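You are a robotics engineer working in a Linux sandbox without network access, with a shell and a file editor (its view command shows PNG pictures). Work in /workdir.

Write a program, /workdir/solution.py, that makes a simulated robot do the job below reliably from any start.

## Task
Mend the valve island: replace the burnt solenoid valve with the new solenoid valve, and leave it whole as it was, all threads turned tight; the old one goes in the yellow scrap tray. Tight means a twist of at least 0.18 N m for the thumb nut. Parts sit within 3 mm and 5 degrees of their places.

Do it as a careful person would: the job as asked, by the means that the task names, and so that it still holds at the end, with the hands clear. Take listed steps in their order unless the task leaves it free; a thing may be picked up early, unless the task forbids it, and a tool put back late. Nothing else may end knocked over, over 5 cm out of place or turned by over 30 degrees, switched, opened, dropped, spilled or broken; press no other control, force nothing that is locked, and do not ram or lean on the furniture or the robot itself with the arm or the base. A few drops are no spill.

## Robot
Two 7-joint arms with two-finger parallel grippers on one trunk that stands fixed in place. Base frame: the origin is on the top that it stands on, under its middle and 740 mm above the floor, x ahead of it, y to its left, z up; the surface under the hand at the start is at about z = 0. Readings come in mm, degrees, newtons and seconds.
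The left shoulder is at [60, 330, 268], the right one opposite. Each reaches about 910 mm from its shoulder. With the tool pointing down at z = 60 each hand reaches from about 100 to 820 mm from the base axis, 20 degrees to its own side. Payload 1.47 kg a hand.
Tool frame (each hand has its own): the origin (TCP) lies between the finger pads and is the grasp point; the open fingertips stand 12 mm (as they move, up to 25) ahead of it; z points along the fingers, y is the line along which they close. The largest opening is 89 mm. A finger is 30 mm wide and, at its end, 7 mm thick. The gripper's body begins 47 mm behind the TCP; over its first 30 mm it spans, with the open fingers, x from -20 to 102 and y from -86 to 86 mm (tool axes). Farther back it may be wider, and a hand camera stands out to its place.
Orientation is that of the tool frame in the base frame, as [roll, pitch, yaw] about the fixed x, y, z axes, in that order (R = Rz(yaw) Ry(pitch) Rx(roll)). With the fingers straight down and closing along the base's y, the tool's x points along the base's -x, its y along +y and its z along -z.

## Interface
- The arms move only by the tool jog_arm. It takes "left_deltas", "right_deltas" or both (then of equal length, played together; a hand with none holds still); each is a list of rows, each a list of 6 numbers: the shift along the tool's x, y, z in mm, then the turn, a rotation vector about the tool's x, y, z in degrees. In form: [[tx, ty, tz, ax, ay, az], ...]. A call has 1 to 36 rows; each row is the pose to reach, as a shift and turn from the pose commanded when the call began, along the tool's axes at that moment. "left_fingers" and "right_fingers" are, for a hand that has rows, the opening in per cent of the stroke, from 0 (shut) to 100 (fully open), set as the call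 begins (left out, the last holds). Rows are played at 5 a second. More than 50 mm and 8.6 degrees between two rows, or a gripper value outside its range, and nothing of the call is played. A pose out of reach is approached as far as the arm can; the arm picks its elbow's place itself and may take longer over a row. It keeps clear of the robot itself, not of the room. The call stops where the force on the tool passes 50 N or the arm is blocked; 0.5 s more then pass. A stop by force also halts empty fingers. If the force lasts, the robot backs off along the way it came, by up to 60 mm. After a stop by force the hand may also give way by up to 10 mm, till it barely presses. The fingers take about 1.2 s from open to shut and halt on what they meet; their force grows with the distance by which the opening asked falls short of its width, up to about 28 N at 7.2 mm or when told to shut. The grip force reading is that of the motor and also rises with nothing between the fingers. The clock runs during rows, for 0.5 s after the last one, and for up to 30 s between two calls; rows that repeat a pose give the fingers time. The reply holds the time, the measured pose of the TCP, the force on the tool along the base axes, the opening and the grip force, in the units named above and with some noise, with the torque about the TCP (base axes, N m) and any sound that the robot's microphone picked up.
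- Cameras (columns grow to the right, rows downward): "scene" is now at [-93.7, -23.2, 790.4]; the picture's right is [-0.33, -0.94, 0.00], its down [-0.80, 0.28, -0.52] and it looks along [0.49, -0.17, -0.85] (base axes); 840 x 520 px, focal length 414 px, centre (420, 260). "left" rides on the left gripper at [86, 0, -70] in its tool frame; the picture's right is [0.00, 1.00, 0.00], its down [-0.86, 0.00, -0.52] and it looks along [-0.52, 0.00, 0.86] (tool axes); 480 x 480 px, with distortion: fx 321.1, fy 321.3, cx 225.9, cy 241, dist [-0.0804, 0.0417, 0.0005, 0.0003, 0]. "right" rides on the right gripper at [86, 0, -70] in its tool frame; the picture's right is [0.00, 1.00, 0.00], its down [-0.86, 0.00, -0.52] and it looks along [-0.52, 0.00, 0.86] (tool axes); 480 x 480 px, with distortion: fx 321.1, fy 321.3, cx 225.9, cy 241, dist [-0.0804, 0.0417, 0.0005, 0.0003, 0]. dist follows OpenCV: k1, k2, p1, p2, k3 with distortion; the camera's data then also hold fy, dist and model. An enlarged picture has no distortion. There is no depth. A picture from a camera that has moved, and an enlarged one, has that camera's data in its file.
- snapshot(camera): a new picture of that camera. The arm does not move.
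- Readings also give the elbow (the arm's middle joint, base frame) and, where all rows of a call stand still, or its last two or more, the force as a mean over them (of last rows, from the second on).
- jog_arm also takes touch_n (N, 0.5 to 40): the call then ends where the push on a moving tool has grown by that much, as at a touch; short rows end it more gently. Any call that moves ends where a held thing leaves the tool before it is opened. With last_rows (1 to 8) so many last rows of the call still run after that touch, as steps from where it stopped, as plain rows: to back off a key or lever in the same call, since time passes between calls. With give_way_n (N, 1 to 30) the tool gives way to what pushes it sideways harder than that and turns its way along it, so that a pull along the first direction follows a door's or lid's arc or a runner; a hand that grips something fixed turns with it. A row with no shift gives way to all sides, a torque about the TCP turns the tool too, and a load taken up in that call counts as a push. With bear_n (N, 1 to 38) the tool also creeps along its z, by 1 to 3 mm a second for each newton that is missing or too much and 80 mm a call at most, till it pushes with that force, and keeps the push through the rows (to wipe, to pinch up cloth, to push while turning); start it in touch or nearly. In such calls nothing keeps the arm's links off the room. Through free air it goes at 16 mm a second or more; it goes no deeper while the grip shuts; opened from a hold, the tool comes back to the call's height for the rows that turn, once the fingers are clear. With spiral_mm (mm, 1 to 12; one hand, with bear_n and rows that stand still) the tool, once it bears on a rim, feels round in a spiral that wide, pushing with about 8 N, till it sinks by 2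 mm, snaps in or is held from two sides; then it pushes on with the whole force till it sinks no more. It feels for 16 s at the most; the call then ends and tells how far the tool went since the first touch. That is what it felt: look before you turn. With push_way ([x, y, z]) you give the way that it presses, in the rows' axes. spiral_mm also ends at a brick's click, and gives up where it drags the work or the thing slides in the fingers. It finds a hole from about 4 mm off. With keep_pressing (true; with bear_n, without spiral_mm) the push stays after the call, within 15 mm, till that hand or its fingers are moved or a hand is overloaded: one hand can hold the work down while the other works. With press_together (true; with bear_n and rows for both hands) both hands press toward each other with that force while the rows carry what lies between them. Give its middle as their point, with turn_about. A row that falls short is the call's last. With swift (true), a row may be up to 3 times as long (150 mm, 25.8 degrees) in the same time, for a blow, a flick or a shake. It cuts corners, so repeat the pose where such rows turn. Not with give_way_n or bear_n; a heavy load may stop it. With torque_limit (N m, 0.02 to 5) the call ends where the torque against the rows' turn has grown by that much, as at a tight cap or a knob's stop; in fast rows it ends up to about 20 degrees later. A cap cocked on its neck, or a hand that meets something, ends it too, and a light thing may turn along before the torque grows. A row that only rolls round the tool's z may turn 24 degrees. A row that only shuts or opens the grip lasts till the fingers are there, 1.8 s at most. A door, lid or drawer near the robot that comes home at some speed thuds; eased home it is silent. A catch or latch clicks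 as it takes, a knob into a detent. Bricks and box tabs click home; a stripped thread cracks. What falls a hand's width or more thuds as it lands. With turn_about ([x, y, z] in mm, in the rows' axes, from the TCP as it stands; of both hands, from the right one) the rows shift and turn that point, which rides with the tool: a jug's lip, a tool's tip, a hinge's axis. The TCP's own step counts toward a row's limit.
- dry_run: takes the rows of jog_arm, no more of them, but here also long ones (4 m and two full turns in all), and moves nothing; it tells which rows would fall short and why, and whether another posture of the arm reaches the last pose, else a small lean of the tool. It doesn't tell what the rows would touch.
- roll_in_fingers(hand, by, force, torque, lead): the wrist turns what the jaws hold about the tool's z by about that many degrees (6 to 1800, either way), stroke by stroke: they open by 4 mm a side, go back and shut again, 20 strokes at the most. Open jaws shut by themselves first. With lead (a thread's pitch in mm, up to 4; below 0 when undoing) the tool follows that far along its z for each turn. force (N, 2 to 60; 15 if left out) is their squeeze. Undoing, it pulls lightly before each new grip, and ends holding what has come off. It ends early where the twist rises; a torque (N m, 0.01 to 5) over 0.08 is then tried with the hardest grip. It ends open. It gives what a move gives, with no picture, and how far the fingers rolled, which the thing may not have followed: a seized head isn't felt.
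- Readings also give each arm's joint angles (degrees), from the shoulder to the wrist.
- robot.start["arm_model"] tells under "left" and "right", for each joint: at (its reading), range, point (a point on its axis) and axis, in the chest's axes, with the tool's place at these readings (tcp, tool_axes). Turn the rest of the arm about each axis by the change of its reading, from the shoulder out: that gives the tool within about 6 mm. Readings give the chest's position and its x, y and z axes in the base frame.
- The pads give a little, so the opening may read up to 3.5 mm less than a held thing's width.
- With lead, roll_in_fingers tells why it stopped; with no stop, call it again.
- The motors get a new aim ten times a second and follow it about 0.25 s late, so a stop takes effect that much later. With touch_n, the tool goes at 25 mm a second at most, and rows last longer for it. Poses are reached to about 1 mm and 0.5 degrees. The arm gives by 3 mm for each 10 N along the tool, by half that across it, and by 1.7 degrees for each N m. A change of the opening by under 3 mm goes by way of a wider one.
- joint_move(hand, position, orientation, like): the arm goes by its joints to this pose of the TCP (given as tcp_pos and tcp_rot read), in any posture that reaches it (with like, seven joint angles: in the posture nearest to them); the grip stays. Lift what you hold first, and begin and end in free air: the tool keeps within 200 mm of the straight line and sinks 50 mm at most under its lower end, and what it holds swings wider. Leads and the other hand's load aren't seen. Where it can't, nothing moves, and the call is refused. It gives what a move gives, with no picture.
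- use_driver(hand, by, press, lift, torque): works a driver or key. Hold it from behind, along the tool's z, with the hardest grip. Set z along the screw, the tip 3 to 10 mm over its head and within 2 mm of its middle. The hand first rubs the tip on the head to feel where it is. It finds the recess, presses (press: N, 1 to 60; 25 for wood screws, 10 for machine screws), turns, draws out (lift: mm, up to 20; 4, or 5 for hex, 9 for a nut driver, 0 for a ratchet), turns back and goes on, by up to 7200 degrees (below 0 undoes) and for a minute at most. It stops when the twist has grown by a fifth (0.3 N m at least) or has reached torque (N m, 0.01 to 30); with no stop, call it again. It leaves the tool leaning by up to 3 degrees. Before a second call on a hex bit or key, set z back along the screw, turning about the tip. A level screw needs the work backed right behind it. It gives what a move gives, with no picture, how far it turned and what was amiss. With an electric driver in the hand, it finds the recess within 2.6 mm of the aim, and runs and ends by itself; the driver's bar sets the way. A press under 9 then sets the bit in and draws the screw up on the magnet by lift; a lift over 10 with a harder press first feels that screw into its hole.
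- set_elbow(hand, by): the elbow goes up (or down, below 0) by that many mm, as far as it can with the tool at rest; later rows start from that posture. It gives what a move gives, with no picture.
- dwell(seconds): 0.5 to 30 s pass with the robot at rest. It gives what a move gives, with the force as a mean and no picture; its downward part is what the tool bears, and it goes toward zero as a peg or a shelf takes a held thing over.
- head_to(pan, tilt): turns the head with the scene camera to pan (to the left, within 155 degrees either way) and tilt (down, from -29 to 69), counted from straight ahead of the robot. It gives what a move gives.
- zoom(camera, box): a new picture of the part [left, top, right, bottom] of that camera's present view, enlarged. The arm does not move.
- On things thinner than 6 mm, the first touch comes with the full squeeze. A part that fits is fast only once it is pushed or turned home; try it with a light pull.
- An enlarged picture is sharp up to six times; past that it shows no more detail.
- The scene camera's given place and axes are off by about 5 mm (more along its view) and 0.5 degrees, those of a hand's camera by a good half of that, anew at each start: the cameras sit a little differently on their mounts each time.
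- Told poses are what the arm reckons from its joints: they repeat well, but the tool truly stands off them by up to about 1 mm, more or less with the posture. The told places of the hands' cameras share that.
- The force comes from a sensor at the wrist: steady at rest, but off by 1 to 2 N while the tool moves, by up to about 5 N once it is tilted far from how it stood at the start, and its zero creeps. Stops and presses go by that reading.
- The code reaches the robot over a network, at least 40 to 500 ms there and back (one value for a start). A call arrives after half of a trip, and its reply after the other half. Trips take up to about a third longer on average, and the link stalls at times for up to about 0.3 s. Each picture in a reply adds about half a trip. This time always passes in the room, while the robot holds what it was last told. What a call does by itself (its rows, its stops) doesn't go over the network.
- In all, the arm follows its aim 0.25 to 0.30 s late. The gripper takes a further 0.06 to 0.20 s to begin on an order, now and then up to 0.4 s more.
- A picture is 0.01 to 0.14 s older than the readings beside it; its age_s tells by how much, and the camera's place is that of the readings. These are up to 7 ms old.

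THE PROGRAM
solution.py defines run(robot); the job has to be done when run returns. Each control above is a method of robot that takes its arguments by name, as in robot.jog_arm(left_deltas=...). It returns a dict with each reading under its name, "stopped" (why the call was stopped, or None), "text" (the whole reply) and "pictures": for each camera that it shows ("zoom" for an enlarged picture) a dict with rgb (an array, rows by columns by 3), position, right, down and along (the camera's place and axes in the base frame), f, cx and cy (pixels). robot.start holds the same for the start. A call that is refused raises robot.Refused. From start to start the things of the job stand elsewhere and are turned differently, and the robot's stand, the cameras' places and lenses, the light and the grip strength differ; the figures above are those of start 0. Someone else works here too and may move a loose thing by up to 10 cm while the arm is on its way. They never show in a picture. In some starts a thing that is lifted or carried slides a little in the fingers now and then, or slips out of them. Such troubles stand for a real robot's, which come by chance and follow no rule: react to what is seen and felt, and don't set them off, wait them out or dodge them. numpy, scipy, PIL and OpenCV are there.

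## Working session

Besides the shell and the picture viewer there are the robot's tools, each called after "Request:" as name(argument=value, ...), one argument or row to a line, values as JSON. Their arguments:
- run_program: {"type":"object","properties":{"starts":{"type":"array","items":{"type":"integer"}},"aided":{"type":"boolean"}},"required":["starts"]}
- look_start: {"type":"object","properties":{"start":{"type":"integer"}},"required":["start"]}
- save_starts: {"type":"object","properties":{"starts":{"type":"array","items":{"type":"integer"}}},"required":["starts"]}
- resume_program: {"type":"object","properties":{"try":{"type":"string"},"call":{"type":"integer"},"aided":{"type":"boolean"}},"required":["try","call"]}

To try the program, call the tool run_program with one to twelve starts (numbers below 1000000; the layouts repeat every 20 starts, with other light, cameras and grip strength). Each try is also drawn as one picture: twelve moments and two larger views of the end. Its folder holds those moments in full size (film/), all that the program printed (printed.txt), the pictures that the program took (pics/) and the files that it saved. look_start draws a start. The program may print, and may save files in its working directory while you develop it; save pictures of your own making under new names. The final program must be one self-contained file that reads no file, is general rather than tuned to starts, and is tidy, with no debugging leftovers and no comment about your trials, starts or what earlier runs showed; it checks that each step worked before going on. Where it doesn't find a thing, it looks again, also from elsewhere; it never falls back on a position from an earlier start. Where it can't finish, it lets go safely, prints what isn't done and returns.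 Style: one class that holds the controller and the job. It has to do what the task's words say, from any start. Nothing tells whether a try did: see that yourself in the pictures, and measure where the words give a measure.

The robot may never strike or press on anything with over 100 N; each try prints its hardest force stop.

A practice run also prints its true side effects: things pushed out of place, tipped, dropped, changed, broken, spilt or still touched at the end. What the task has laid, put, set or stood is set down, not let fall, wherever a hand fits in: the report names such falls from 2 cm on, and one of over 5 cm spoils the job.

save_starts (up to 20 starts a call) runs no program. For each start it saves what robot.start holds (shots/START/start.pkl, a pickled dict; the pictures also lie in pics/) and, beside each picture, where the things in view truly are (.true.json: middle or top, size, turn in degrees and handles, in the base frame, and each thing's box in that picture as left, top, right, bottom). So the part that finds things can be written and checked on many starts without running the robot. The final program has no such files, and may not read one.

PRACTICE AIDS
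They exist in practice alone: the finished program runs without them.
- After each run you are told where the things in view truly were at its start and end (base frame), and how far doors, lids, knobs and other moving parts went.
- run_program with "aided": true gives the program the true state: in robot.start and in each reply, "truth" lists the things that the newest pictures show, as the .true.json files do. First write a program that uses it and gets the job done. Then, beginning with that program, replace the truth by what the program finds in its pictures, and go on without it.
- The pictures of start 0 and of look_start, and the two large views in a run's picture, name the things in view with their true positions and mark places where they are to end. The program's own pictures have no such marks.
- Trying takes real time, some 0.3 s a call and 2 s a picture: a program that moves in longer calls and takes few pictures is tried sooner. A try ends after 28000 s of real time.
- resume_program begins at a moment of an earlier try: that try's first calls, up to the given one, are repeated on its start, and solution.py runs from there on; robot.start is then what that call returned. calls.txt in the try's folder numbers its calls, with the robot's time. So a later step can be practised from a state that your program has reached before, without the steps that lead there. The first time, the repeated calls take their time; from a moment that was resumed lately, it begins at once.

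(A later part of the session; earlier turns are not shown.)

```bash
cd /workdir
sed -E 's/stopped in row ([0-9]+) \([a-z]+ hand\): the (force|torque).*/STOP\1 \2/' runs/016_start0/log.txt | grep -v -E 'wind_back|zoom' | cut -c1-175 | awk '!/unscrew r \{.fingers.: 0\}/' | head -150
```

```text
#1 t2 survey/park/move l  [244.6 119.9 589.8] h-179.9 t0.4 F[-0.3  0.   0.1] Tz0.0 op88.7 
#2 t4 survey/park/move r  [ 336.5 -372.8  590. ] h-179.8 t0.1 F[-0.2 -0.1 -0.3] Tz0.0 op88.7 
#3 survey/find_island/recognise/look scene [0, 0, 840, 520]
#4 survey/find_island/recognise/look scene [335, 203, 475, 343]
     flat island 0.93 d[-0.6 -0.6  0.   0.   0.   0.4] at [ 305.1 -144.     0. ] h-45.6 t0.0 err[-4.9 -1.   0. ]
     flat island 0.93 d[0.5 0.8 0.  0.  0.  0.4] at [ 305.1 -144.     0. ] h-45.6 t0.0 err[-4.9 -1.   0. ]
     flat island 0.44 d[-0.8  0.3  0.   0.   0.   0.4] at [ 305.  -143.9    0. ] h134.4 t0.0 err[-5.  -0.9 -0. ]
     flat island 0.22 d[-0.2 -0.   0.   0.   0.  -2.7] at [ 304.1 -143.7    0. ] h173.3 t0.0 err[-5.9 -0.7  0. ]
     flat island 0.20 d[2.4 0.7 0.  0.  0.  1.7] at [ 309.2 -173.7    0. ] h-30.3 t0.0 err[ -0.8 -30.7   0. ]
#5 survey/look scene [0, 0, 840, 520]
     flat leaflet 0.85 d[ 6.7 -1.3 -0.7 -0.  -0.5  1. ] at [-33.3 188.5   0. ] h1.2 t27.0
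#6 survey/recognise/look scene [0, 0, 840, 520]
#7 survey/recognise/look scene [280, 280, 370, 370]
     flat new valve 0.38 d[-0.8 -3.1  0.   0.   0.  -9. ] at [-166.7  110.6    0. ] h-145.3 t0.0 err[-3.5 -1.3 -0.4]
     flat new valve 0.86 d[1.  4.4 0.  0.  0.  2.4] at [-166.2  110.5    0. ] h34.1 t0.0 err[-3.  -1.4 -0.4]
     flat new valve 0.36 d[ -3.    5.2   0.    0.    0.  -14.9] at [-170.6  104.8    0. ] h58.7 t0.0 err[-7.3 -7.1 -0.4]
     flat new valve 0.38 d[ -3.6  -3.1   0.    0.    0.  -38.9] at [-166.7  110.6    0. ] h-145.3 t0.0 err[-3.4 -1.3 -0.4]
     flat new valve 0.86 d[-1.2  4.3  0.   0.   0.  30.4] at [-166.2  110.5    0. ] h34.0 t0.0 err[-3.  -1.5 -0.4]
#8 survey/recognise/look scene [0, 0, 840, 520]
#9 survey/recognise/look scene [404, 130, 512, 238]
     flat tray 0.85 d[  2.1   1.1   0.    0.    0.  -39.6] at [298.9  22.9   0. ] h-178.0 t0.0
     flat tray 0.86 d[  1.8   0.6   0.    0.    0.  -31.6] at [297.9  22.2   0. ] h-180.0 t0.0
     flat tray 0.28 d[ -1.4  -1.8   0.    0.    0.  -24.8] at [296.8  23.6   0. ] h-77.2 t0.0
     flat tray 0.86 d[ 0.6  1.8  0.   0.   0.  22.3] at [297.9  22.2   0. ] h180.0 t0.0
     flat tray 0.30 d[  0.5   1.4   0.    0.    0.  -21.2] at [297.7  23.2   0. ] h102.4 t0.0
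#10 t16 survey/calibrate/calibrate/travel/swing r  [-10.1  29.2 199.8] h179.7 t0.2 F[ 0.1 -0.1  0. ] Tz0.0 op88.7 
#11 survey/calibrate/calibrate/look right [45, 8, 404, 368]
     flat island 0.90 d[1.1 4.8 0.  0.  0.  1.1] at [1.1 4.8 0. ] h1.1 t0.0 err[-1.7  0.6  0. ]
     flat island 0.90 d[-2.3 -0.3  0.   0.   0.  -0.6] at [1.1 4.8 0. ] h1.1 t0.0 err[-1.7  0.6  0. ]
     flat island 0.36 d[ 0.2 -0.9  0.   0.   0.  -0.5] at [0.8 4.8 0. ] h-178.9 t0.0 err[-1.9  0.7 -0. ]
     flat island 0.21 d[-2.2 -2.1  0.   0.   0.  -1.9] at [-10.3  51.1   0. ] h25.7 t0.0 err[-13.   46.9   0. ]
#12 t19 survey/calibrate/calibrate/travel/swing r  [  0.   29.  134.6] h-179.8 t0.3 F[ 0.3  0.4 -0.1] Tz0.0 op88.7 
#13 survey/calibrate/calibrate/look right [14, 0, 444, 430]
#14 t20 survey/calibrate/calibrate/travel/swing r  [-112.   -0.  150.] h-179.9 t0.1 F[ 0.1 -0.3  0. ] Tz0.0 op88.7 
#15 survey/calibrate/calibrate/look right [181, 190, 271, 280]
#16 t23 survey/calibrate/calibrate/travel/swing r  [  0.6  20.1 189.7] h90.1 t0.2 F[-0.1  0.1  0. ] Tz-0.01 op88.7 
#17 survey/calibrate/calibrate/look right [43, 14, 409, 380]
#18 t26 survey/calibrate/calibrate/travel/swing r  [112.5  -0.3 149.5] h-0.1 t0.2 F[ 0.3 -0.  -0.1] Tz0.0 op88.7 
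#19 survey/calibrate/calibrate/look right [181, 190, 271, 280]
#20 t28 survey/calibrate/calibrate/travel/swing r  [ -0.6  28.7 135.1] h0.1 t0.0 F[ 0.2 -0.2 -0.2] Tz0.0 op88.7 
#21 survey/calibrate/calibrate/look right [11, 0, 442, 431]
#22 t29 survey/calibrate/calibrate/travel/swing r  [ 10.7  29.2 200.2] h-0.0 t0.1 F[-0.1 -0.1  0. ] Tz0.0 op88.7 
#23 survey/calibrate/calibrate/look right [73, 34, 381, 342]
     mount [ 0.13  0.65  1.86 -0.3  -0.19  0.4 ] island [ 310.27 -143.04    0.      0.      0.    -45.02]
#24 t33 survey/overlook/travel/swing r  [ 219.5 -111.6  309.5] h36.8 t20.0 F[ 0.1  0.1 -0.1] Tz0.0 op88.7 
#25 survey/look right [0, 0, 480, 480]
#26 t36 survey/overlook/travel/swing r  [-242.8  -45.   309.6] h126.8 t19.8 F[ 0.1 -0.1  0. ] Tz0.0 op88.7 
#27 survey/look right [0, 0, 480, 480]
#28 t40 pull_out/grip_seated/travel/swing r  [  0.4  28.8 140.9] h0.0 t0.2 F[-0.1 -0.6  0. ] Tz0.01 op88.7 
#29 t41 pull_out/grip_seated/close_on/move r {'fingers': 30.67} [  0.2  28.5 141.3] h0.1 t0.2 F[ 0.   0.  -0.4] Tz0.0 op27.3 
#30 t44 pull_out/grip_seated/close_on/feel r {'touch_n': 6} [  0.1  29.5 106.4] h0.1 t0.2 F[-0.   0.3  0.1] Tz0.0 op27.3 
#31 t45 pull_out/grip_seated/close_on/fingers r {'fingers': 0} [ -0.   28.9 106.4] h0.1 t0.2 F[ 0.  -0.4  0.1] Tz-0.01 op20.0 
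#32 pull_out/grip_seated/close_on/look right [0, 0, 480, 480]
     flat bridge 0.92 d[-0.1  0.3  0.   0.   0.   0. ] at [-0.1 29.3 64. ] h0.0 t0.0 err[0.8 0.4 0.1]
#33 t48 pull_out/feel r {'touch_n': 35} [ -0.2  28.8 128.3] h0.1 t0.2 F[ 0.2  0.1 -0.8] Tz0.01 op20.0 heard: pop
#34 t49 pull_out/move r  [ -0.   28.9 142.3] h0.1 t0.2 F[ 0.1  0.1 -0.7] Tz-0.01 op20.0 
#35 pull_out/regard/look right [0, 0, 480, 480]
     free bridge 0.92 d[-0.2  0.1 -0.  -0.1 -0.2 -0. ] at [-0.3 29.3 99.9] h-0.0 t0.3 err[ 0.6  0.5 -0. ]
#36 t51 put_aside/set_down/travel/swing r  [  9.4 -81.  115.2] h0.1 t0.4 F[-0.1 -0.  -0.7] Tz-0.01 op20.0 
#37 t52 put_aside/set_down/travel/move r  [  9.7 -80.5  62.4] h0.1 t0.4 F[ 0.5  0.2 -0.3] Tz0.0 op20.0 
#38 put_aside/set_down/regard/look right [0, 0, 480, 480]
     free bridge 0.89 d[ 0.2 -0.1 -0.2 -0.1  0.1 -0. ] at [  9.3 -80.   19.8] h-0.1 t0.2 err[ 0.4  0.  -0.1]
#39 t54 put_aside/set_down/move r  [  8.9 -80.8  54.4] h0.1 t0.4 F[ 0.4 -0.2 -1. ] Tz0.0 op20.0 
#40 t57 put_aside/set_down/feel r {'touch_n': 3} [  9.4 -80.6  42.2] h0.0 t0.3 F[ 0.4 -0.1  0.6] Tz-0.03 op20.0 STOP8 force
#41 t58 put_aside/set_down/release/fingers r {'fingers': 36.22} [  9.4 -80.6  42.1] h0.0 t0.3 F[ 0.1 -0.1 -0.2] Tz0.0 op31.9 
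#42 t59 put_aside/set_down/release/move r  [  9.1 -80.8  97.1] h0.0 t0.3 F[-0.1 -0.5  0.1] Tz0.0 op31.9 
#43 t61 unscrew/grip_seated/travel/swing r  [-112.9    0.2  131.5] h-33.7 t0.2 F[ 0.4 -0.1  0.2] Tz0.01 op31.9 
#44 t62 unscrew/grip_seated/close_on/move r {'fingers': 36.22} [-112.4    0.1  131.6] h-33.6 t0.2 F[ 0.3 -0.1  0.1] Tz0.01 op31.9 
#45 t65 unscrew/grip_seated/close_on/feel r {'touch_n': 6} [-111.9   -0.1   97.2] h-33.7 t0.2 F[ 0.1 -0.1  0.2] Tz0.0 op31.9 
#46 t66 unscrew/grip_seated/close_on/fingers r {'fingers': 0} [-112.2   -0.9   97.3] h-33.6 t0.1 F[-1.6 -2.1  1. ] Tz0.02 op25.5 
#47 unscrew/grip_seated/close_on/look right [161, 239, 288, 367]
     flat nut at A 0.80 d[ 0.1 -0.2  0.   0.   0.   0.2] at [-111.9   -0.2   64. ] h0.2 t0.0 err[-0.   0.  -0.5]
#61 t123 unscrew/weigh r  [-113.    -1.1  102.9] h-121.4 t0.3 F[-3.7  1.8 -4.9] Tz-0.02 op26.1 
#64 t133 unscrew/weigh r  [-112.6   -0.5  105.2] h-121.3 t0.2 F[-3.1 -1.  -1. ] Tz-0.01 op26.1 
#67 t143 unscrew/weigh r  [-112.4   -0.8  105.8] h-121.5 t0.4 F[-3.2 -0.1 -1.5] Tz0.0 op26.1 
#68 t145 unscrew/feel r {'touch_n': 8} [-111.4    0.   122.6] h-121.9 t0.2 F[-0.1  0.3 -0.7] Tz-0.01 op26.1 
#69 t146 unscrew/move r  [-111.7   -0.1  134.9] h-121.9 t0.2 F[-0.1 -0.  -0.7] Tz-0.01 op26.1 
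#70 t149 put_aside/set_down/travel/swing r  [-200.3   12.2   95.1] h-179.9 t0.2 F[ 0.8 -0.4 -0.8] Tz0.01 op26.1 
#71 t150 put_aside/set_down/travel/move r  [-199.9   11.7   53.1] h-179.8 t0.2 F[-0.2 -0.1 -0.8] Tz0.0 op26.1 
#72 put_aside/set_down/regard/look right [155, 231, 298, 375]
     free nut at A 0.83 d[-3.4 -0.2 -1.9  0.   1.9  0. ] at [-196.4   11.9   18.2] h-179.8 t2.1 err[ 2.3  0.1 -2.3]
#73 t152 put_aside/set_down/move r  [-202.2   11.4   46.9] h-179.8 t1.7 F[ 0.  -0.1 -0.8] Tz0.01 op26.1 
#74 t154 put_aside/set_down/feel r {'touch_n': 3} [-202.5   11.9   33.3] h-179.8 t1.7 F[ 0.  -0.1  0.2] Tz0.0 op26.1 STOP10 force
#75 t156 put_aside/set_down/release/fingers r {'fingers': 41.78} [-202.5   11.9   33.3] h-179.8 t1.7 F[ 0.4  0.  -0.1] Tz0.0 op36.8 
#76 t158 put_aside/set_down/release/move r  [-202.5   12.    88.2] h-179.9 t1.7 F[ 0.1 -0.1 -0.4] Tz0.0 op36.8 
#77 t159 unscrew/grip_seated/travel/move r  [-202.6   12.1  115.2] h-179.8 t1.7 F[ 0.4  0.1 -0.3] Tz-0.01 op36.8 
#78 t164 unscrew/grip_seated/travel/swing r  [112.4   0.4 132.5] h-73.1 t0.2 F[-0.4  0.1 -0.4] Tz-0.01 op36.8 
#79 t165 unscrew/grip_seated/close_on/move r {'fingers': 36.22} [112.1   0.2 132.3] h-73.1 t0.2 F[-0.1  0.1 -0.3] Tz-0.01 op31.9 
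#80 t168 unscrew/grip_seated/close_on/feel r {'touch_n': 6} [112.3   0.1  97. ] h-73.1 t0.2 F[-0.3  0.3 -0.2] Tz0.0 op31.9 
#81 t169 unscrew/grip_seated/close_on/fingers r {'fingers': 0} [111.1  -0.6  96.8] h-73.0 t0.2 F[-2.5 -0.3  0.7] Tz0.04 op24.9 
#82 unscrew/grip_seated/close_on/look right [159, 240, 288, 368]
     flat nut at A 0.82 d[-0.1 -0.1  0.   0.   0.   4.1] at [111.9  -0.1  64. ] h4.1 t0.0 err[ 0.4  0.  -0.5]
#98 t230 unscrew/weigh r  [110.9  -0.1 101.5] h173.4 t0.2 F[-2.3  1.4 -7.8] Tz0.03 op26.1 
#101 t240 unscrew/weigh r  [111.2   0.2 104.5] h173.5 t0.2 F[-2.5  0.1 -1.3] Tz-0.01 op24.1 
#102 t242 unscrew/feel r {'touch_n': 8} [111.9  -0.6 120.9] h173.3 t0.1 F[-0.2  0.4 -0.6] Tz-0.01 op24.1 
#103 t243 unscrew/move r  [112.1   0.1 133.2] h173.3 t0.1 F[ 0.   0.  -0.6] Tz-0.01 op24.1 
#104 t247 put_aside/set_down/travel/swing r  [190.1   8.   94.5] h0.0 t0.2 F[-0.1  0.1 -0.5] Tz0.0 op24.1 
#105 t248 put_aside/set_down/travel/move r  [189.8   7.6  52.6] h0.0 t0.1 F[-0.1 -0.2 -0.6] Tz-0.01 op24.1 
#106 put_aside/set_down/regard/look right [155, 231, 298, 375]
     free nut at A 0.85 d[-2.  -0.2 -0.5  0.   2.1  0. ] at [187.8   7.4  19.1] h0.0 t2.2 err[-1.2  0.4 -2.4]
#107 t250 put_aside/set_down/move r  [191.    8.1  45.6] h0.0 t2.1 F[-0.2  0.1 -0.6] Tz-0.01 op24.1 
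#108 t253 put_aside/set_down/feel r {'touch_n': 3} [191.    8.2  31.7] h0.1 t2.1 F[-0.4 -0.3  0.3] Tz0.0 op24.1 STOP10 force
#109 t254 put_aside/set_down/release/fingers r {'fingers': 41.78} [191.    8.2  31.6] h0.0 t2.1 F[-0.2 -0.1 -0.3] Tz-0.01 op37.1 
#110 t255 put_aside/set_down/release/move r  [190.6   8.3  87.2] h0.0 t2.1 F[-0.4  0.2 -0.4] Tz-0.01 op37.1 
#111 t257 pull_out/grip_seated/travel/move r  [191.2   8.  115.2] h0.1 t2.1 F[-0.3 -0.   0. ] Tz-0.01 op37.1 
#112 t258 pull_out/grip_seated/travel/swing r  [ -0.6  -0.  127.3] h-0.1 t0.1 F[-0.2  0.1 -0.4] Tz-0.01 op37.1 
#113 t260 pull_out/grip_seated/close_on/move r {'fingers': 21.78} [ -0.4   0.1 127.3] h-0.1 t0.1 F[-0.1  0.2 -0.5] Tz-0.01 op19.1 
#114 t262 pull_out/grip_seated/close_on/feel r {'touch_n': 6} [ 0.3 -0.6 92.2] h-0.1 t0.1 F[-0.1  0.2  0. ] Tz-0.01 op19.1 
#115 t264 pull_out/grip_seated/close_on/fingers r {'fingers': 0} [ 0.3 -0.6 92.4] h0.0 t0.1 F[-0.1 -0.1  1. ] Tz0.09 op11.9 
#116 pull_out/grip_seated/close_on/look right [0, 0, 480, 480]
     flat bar 0.58 d[ 2.9 -0.6  0.   0.   0.  -0.1] at [ 2.9 -0.6 58. ] h-0.1 t0.0 err[3.8 0.3 0. ]
#117 t266 pull_out/feel r {'touch_n': 35} [ -0.1   0.5 124.8] h-0.1 t0.1 F[-0.4  0.1 -1.9] Tz-0.01 op11.9 
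#118 t268 pull_out/move r  [ -0.3  -0.7 133.8] h-0.1 t0.1 F[-0.1  0.1 -2.2] Tz-0.02 op11.9 
#119 pull_out/regard/look right [0, 0, 480, 480]
     free bar 0.74 d[ 1.7  0.2  3.   0.1 -1.  -0.1] at [  3.9  -0.5 102.4] h-0.3 t1.0 err[4.6 0.4 2.4]
#120 t270 put_aside/set_down/travel/swing r  [ 135.8 -131.9   95.5] h0.0 t1.0 F[-0.1 -0.2 -2. ] Tz-0.02 op11.9 
#121 t271 put_aside/set_down/travel/move r  [ 134.9 -131.9   51.5] h0.1 t1.0 F[-0.4  0.1 -1.9] Tz-0.01 op11.9 
#122 put_aside/set_down/regard/look right [0, 0, 480, 480]
     free bar 0.73 d[-1.2 -0.3 -0.5 -0.   0.2 -0. ] at [ 137.3 -132.    19.5] h-0.1 t0.2 err[3.9 0.3 2.5]
#123 t273 put_aside/set_down/move r  [ 135.9 -131.4   44.2] h0.1 t1.0 F[-0.1 -0.1 -1.9] Tz-0.01 op11.9 
#124 t275 put_aside/set_down/feel r {'touch_n': 3} [ 136.3 -131.2   35.4] h0.2 t0.9 F[ 0.1  0.2 -1.5] Tz0.01 op11.9 STOP7 force
#125 t277 put_aside/set_down/release/fingers r {'fingers': 27.33} [ 136.4 -131.1   35.5] h0.2 t0.9 F[-0.1  0.1  0. ] Tz-0.01 op24.4 
#126 t278 put_aside/set_down/release/move r  [ 136.  -131.5   90.2] h0.1 t0.8 F[-0.4  0.1 -0.2] Tz0.0 op24.4 
#127 t280 find_burnt_valve/travel/swing r  [ -0.7   5.6 149.8] h0.0 t0.1 F[-0.1 -0.   0.3] Tz-0.01 op24.4 
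#128 find_burnt_valve/look right [57, 50, 360, 353]
     free valve row 0.87 d[ 0.7 -0.4 -0.   0.  -0.  -0.1] at [ 0.7 -0.4 -0. ] h-0.1 t0.0
#129 t282 pull_out/grip_seated/travel/swing r  [ 33.   11.4 115. ] h0.0 t0.4 F[-0.3  0.3 -0.5] Tz-0.01 op24.4 
#130 t283 pull_out/grip_seated/travel/move r  [33.1 11.8 99.6] h0.0 t0.1 F[-0.2 -0.1 -0.1] Tz0.0 op24.4 
#131 t284 pull_out/grip_seated/close_on/move r {'fingers': 70.67} [32.3 11.4 99.7] h0.0 t0.1 F[-0.1 -0.  -0.2] Tz0.0 op62.3 
#132 t287 pull_out/grip_seated/close_on/feel r {'touch_n': 6} [32.9 11.5 64.2] h0.0 t0.1 F[-0.2  0.2 -0.1] Tz-0.01 op62.3 
#133 t289 pull_out/grip_seated/close_on/fingers r {'fingers': 0} [32.9 11.8 64.5] h0.0 t0.1 F[-0.1  0.6 -0.1] Tz0.0 op56.0 
#134 pull_out/grip_seated/close_on/look right [102, 215, 341, 454]
     flat burnt valve 0.67 d[-0.2 -0.1  0.  -0.  -0.  -1.3] at [32.4 11.4 25. ] h-1.4 t0.0 err[ 0.8 -0.4 -0.4]
#135 t292 pull_out/feel r {'touch_n': 35} [33.  11.3 85.4] h0.0 t0.1 F[-0.3 -0.1 -1. ] Tz-0.02 op56.0 heard: pop
#136 t293 pull_out/move r  [ 32.7  11.1 139.4] h0.0 t0.1 F[-0.1 -0.  -0.8] Tz-0.01 op56.0 
#137 pull_out/regard/look right [95, 208, 349, 462]
     free burnt valve 0.85 d[0.2 0.5 0.  0.3 1.2 0.5] at [32.4 11.2 99.9] h-0.9 t1.2 err[1.3 0.6 0.5]
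#138 t299 scrap/travel/swing r  [298.6  19.  153.3] h-179.7 t1.2 F[-0.4  0.4 -0.8] Tz-0.01 op56.0 
#139 scrap/look right [43, 2, 407, 367]
     flat tray 0.83 d[-1.7 -3.4  0.   0.   0.   0.6] at [299.8  22.3   0. ] h-180.0 t0.0 err[ 0.2  1.2 -0. ]
#140 t300 scrap/set_down/travel/swing r  [299.9  22.3  63. ] h-178.9 t1.2 F[-0.1  0.1 -0.8] Tz-0.01 op56.0 
#141 scrap/set_down/regard/look right [94, 207, 348, 461]
     free burnt valve 0.79 d[-1.1 -0.6  1.  -0.1 -1.  -0.1] at [300.5  22.9  24.5] h-179.9 t1.1 err[-0.7  1.1  1.1]
#142 t302 scrap/set_down/move r  [298.5  21.4  54.7] h-179.0 t0.7 F[-0.1 -0.  -0.9] Tz-0.02 op56.0 
#143 t304 scrap/set_down/feel r {'touch_n': 3} [298.7  21.8  43.3] h-179.0 t0.6 F[-0.1 -0.   0.1] Tz-0.01 op56.0 STOP8 force
#144 t306 scrap/set_down/release/fingers r {'fingers': 76.22} [298.7  21.6  43.2] h-179.0 t0.2 F[-0.3 -0.   0. ] Tz0.0 op67.9 
#145 t307 scrap/set_down/release/move r  [298.7  21.9  98.3] h-179.0 t0.2 F[-0.2 -0.1 -0.4] Tz-0.02 op67.9 
     grasp new valve ('right', 180, 0, 56, True)
#146 t310 pick/travel/swing r  [-164.5  113.3   94.5] h-146.8 t0.2 F[0. 0. 0.] Tz0.01 op67.9 
#147 pick/look right [121, 140, 336, 354]
```

View /workdir/runs/016_start0/film.png

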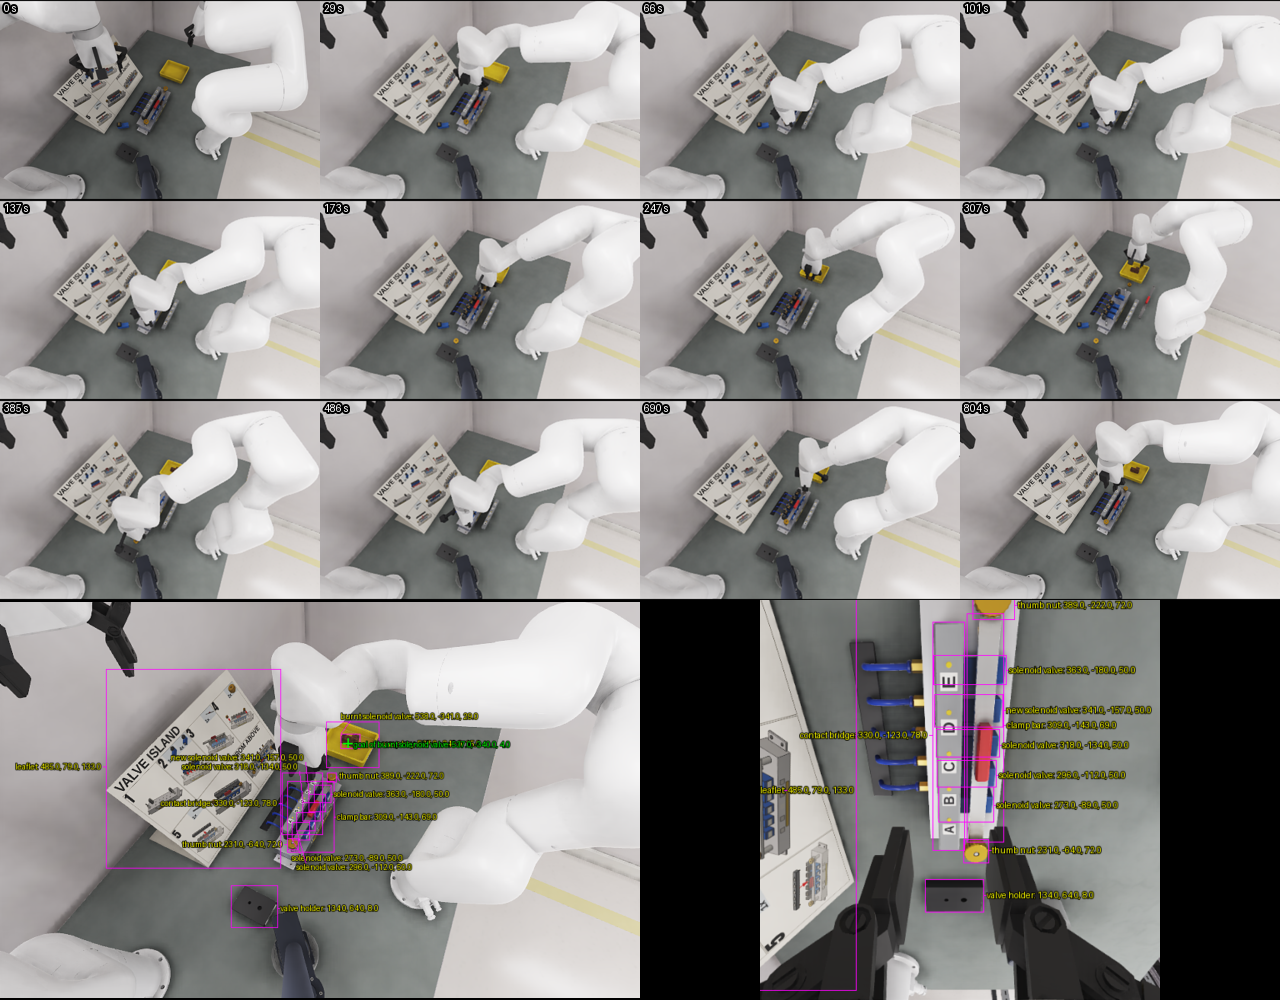

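```bash
cd /workdir && cat build.sh && wc -l src/*.py && cat src/a_head.py
```

```text
#!/bin/bash
cd /workdir
cat src/[a-y]_*.py > solution.py
if [ "$1" = dev ]; then cat src/z_dev.py >> solution.py; fi
python3 -m py_compile solution.py && rm -rf __pycache__; wc -l solution.py
  127 src/a_head.py
  223 src/b_motion.py
  213 src/c_vision.py
  192 src/d_find.py
  328 src/e_job.py
   62 src/z_dev.py
 1145 total
"""Mend the valve island: swap the burnt solenoid valve for the new one.

Lengths are in mm, angles in degrees, and poses are 4 x 4 matrices in the base frame.
The island's frame lies on the table under the middle of the clamp bar, with x from
valve A to valve E and y toward the contact bridge. A part's frame lies under its foot.
"""
import itertools

import cv2
import numpy as np
from scipy.optimize import least_squares
from scipy.spatial.transform import Rotation

inv = np.linalg.inv
norm = np.linalg.norm


def frame(x=0.0, y=0.0, z=0.0, rx=0.0, ry=0.0, rz=0.0):
    """The pose made of a shift and a rotation vector."""
    pose = np.eye(4)
    pose[:3, :3] = cv2.Rodrigues(np.radians([rx, ry, rz], dtype=float))[0]
    pose[:3, 3] = x, y, z
    return pose


def unframe(pose):
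    return np.r_[pose[:3, 3], Rotation.from_matrix(pose[:3, :3]).as_rotvec(degrees=True)]


def apply(pose, points):
    return np.asarray(points, float) @ pose[:3, :3].T + pose[:3, 3]


def raised(pose, by):
    return frame(z=by) @ pose


def wrap(angle):
    return (angle + 180.0) % 360.0 - 180.0


def bearing(vector):
    return np.degrees(np.arctan2(vector[1], vector[0]))


def block(low, high, bevel=0.0):
    """The corners of a box with bevelled edges."""
    low, high = np.array(low, float), np.array(high, float)
    signs = np.array(list(itertools.product((-1, 1), repeat=3)))
    halves = [(high - low) / 2 - bevel * (1 - axis) for axis in np.eye(3)]
    return np.unique(np.vstack([(low + high) / 2 + signs * half for half in halves]), axis=0)


def drum(x, y, *rings):
    """The points of upright circles, each given as (radius, height)."""
    turn = np.linspace(0, 2 * np.pi, 24, endpoint=False)
    return np.vstack([np.c_[x + r * np.cos(turn), y + r * np.sin(turn), 0 * turn + z] for r, z in rings])


def moved(shape, pose):
    return [(hue, apply(pose, points), solid) for hue, points, solid in shape]


def corners(shape):
    return np.vstack([points for _, points, _ in shape])


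def beads(start, end, radius, count=5):
    """A row of spheres, each as (x, y, z, radius)."""
    return np.c_[np.linspace(start, end, count), np.full(count, radius)]


# A shape is a list of convex marks: (what sets it off from its surround, its points, is it solid).
YELLOW, RED, BLUE, LIGHT, DARK, ANY = range(6)
SLOTS = (-64, -32, 0, 32, 64)
NUTS = ("nut at A", "nut at E")


def valve_shape(body_hue, coil_hue):
    return [(body_hue, block((-10, -28, 9.5), (10, 28, 33), 1.5), True),
            (coil_hue, block((-10, 6, 33), (10, 28, 49), 1.5), True),
            (LIGHT, block((-5.6, 13, 49.2), (-2.4, 21, 49.2)), False),
            (LIGHT, block((2.4, 13, 49.2), (5.6, 21, 49.2)), False),
            (YELLOW, drum(0, -14, (4, 1), (4, 9), (3, 0)), True),
            (YELLOW, drum(0, 14, (3, 1), (3, 9), (2, 0)), True)]


NUT = [(YELLOW, drum(0, 0, (11.8, 4), (12.7, 5), (12.7, 14), (11.8, 15)), True),
       (DARK, drum(0, 0, (3.2, 15)), False),
       (YELLOW, drum(0, 0, (7, 0), (7, 4)), True)]
SHAPES = {
    "bridge": [(ANY, block((-96, -10, 10), (96, 10, 28), 2), True),
               (YELLOW, drum(-88, 0, (3, 1), (3, 10), (2, 0)), True),
               (YELLOW, drum(88, 0, (2, 1), (2, 10), (1.2, 0)), True)]
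              + [(YELLOW, drum(x + 7, 0, (2, 28.2)), False) for x in SLOTS]
              + [(LIGHT, block((x - 10, -6, 28), (x + 2, 6, 28)), False) for x in SLOTS],
    "bar": [(RED, block((-25, -6, 6), (25, 6, 22), 2.5), True),
            (ANY, block((-124, -8, 0), (124, 8, 6)), True)]
           + [(DARK, drum(x, 0, (4, 6)), False) for x in (-112, 112)],
    NUTS[0]: NUT,
    NUTS[1]: NUT,
    "new valve": valve_shape(BLUE, DARK),
    "burnt valve": valve_shape(ANY, ANY),
    "tray": [(YELLOW, np.vstack([drum(x, y, (10, 30), (4, 0)) for x in (-58.5, 58.5) for y in (-68.5, 68.5)]), True)],
    "leaflet": [(LIGHT, block((-210, 0, 0), (210, 2, 310)), True)],
    "manifold": [(ANY, block(low, high), True) for low, high in (
        ((-150, -26, 0), (150, 54, 34)), ((-95, 54, 0), (95, 125, 36)), ((-74, -16, 34), (74, 40, 58)),
        ((-95, 18, 34), (95, 40, 74)), ((-117, -5, 34), (-107, 5, 78)), ((107, -5, 34), (117, 5, 78)))],
}
HOMES = {"bridge": frame(0, 29, 64), "bar": frame(0, 0, 58), NUTS[0]: frame(-112, 0, 64), NUTS[1]: frame(112, 0, 64)}
SHAPES["island"] = (moved(SHAPES["bridge"], HOMES["bridge"]) + moved(SHAPES["bar"][:1], HOMES["bar"])
                    + moved(NUT[:2], HOMES[NUTS[0]]) + moved(NUT[:2], HOMES[NUTS[1]]))
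SHAPES["valve row"] = [mark for x in SLOTS for mark in moved(SHAPES["burnt valve"][:4], frame(x, 12, 25))]

# For each part: the TCP's height over its foot in the grip, its width between the fingers,
# and how far over its seat it first meets the island.
GRIPS = {"bridge": (42.5, 20, 10), "bar": (34.5, 12, 20), NUTS[0]: (33, 25, 14), NUTS[1]: (33, 25, 14),
         "new valve": (39.5, 56, 9), "burnt valve": (39.5, 56, 9)}

HANDS = ("left", "right")
DOWN = frame(rx=180)    # the tool pointing down, with its camera toward x
WRIST_TURN = 140        # how far the last joint is turned either way
TRAY_FLOOR = 4
PITCH = 1.0             # of the nuts' thread
TIGHT = 0.28            # N m
HOVER = 55              # how far over a grip the hand stands to look
LIKELY = 0.45           # the share of a thing's outline that a picture has to show
```

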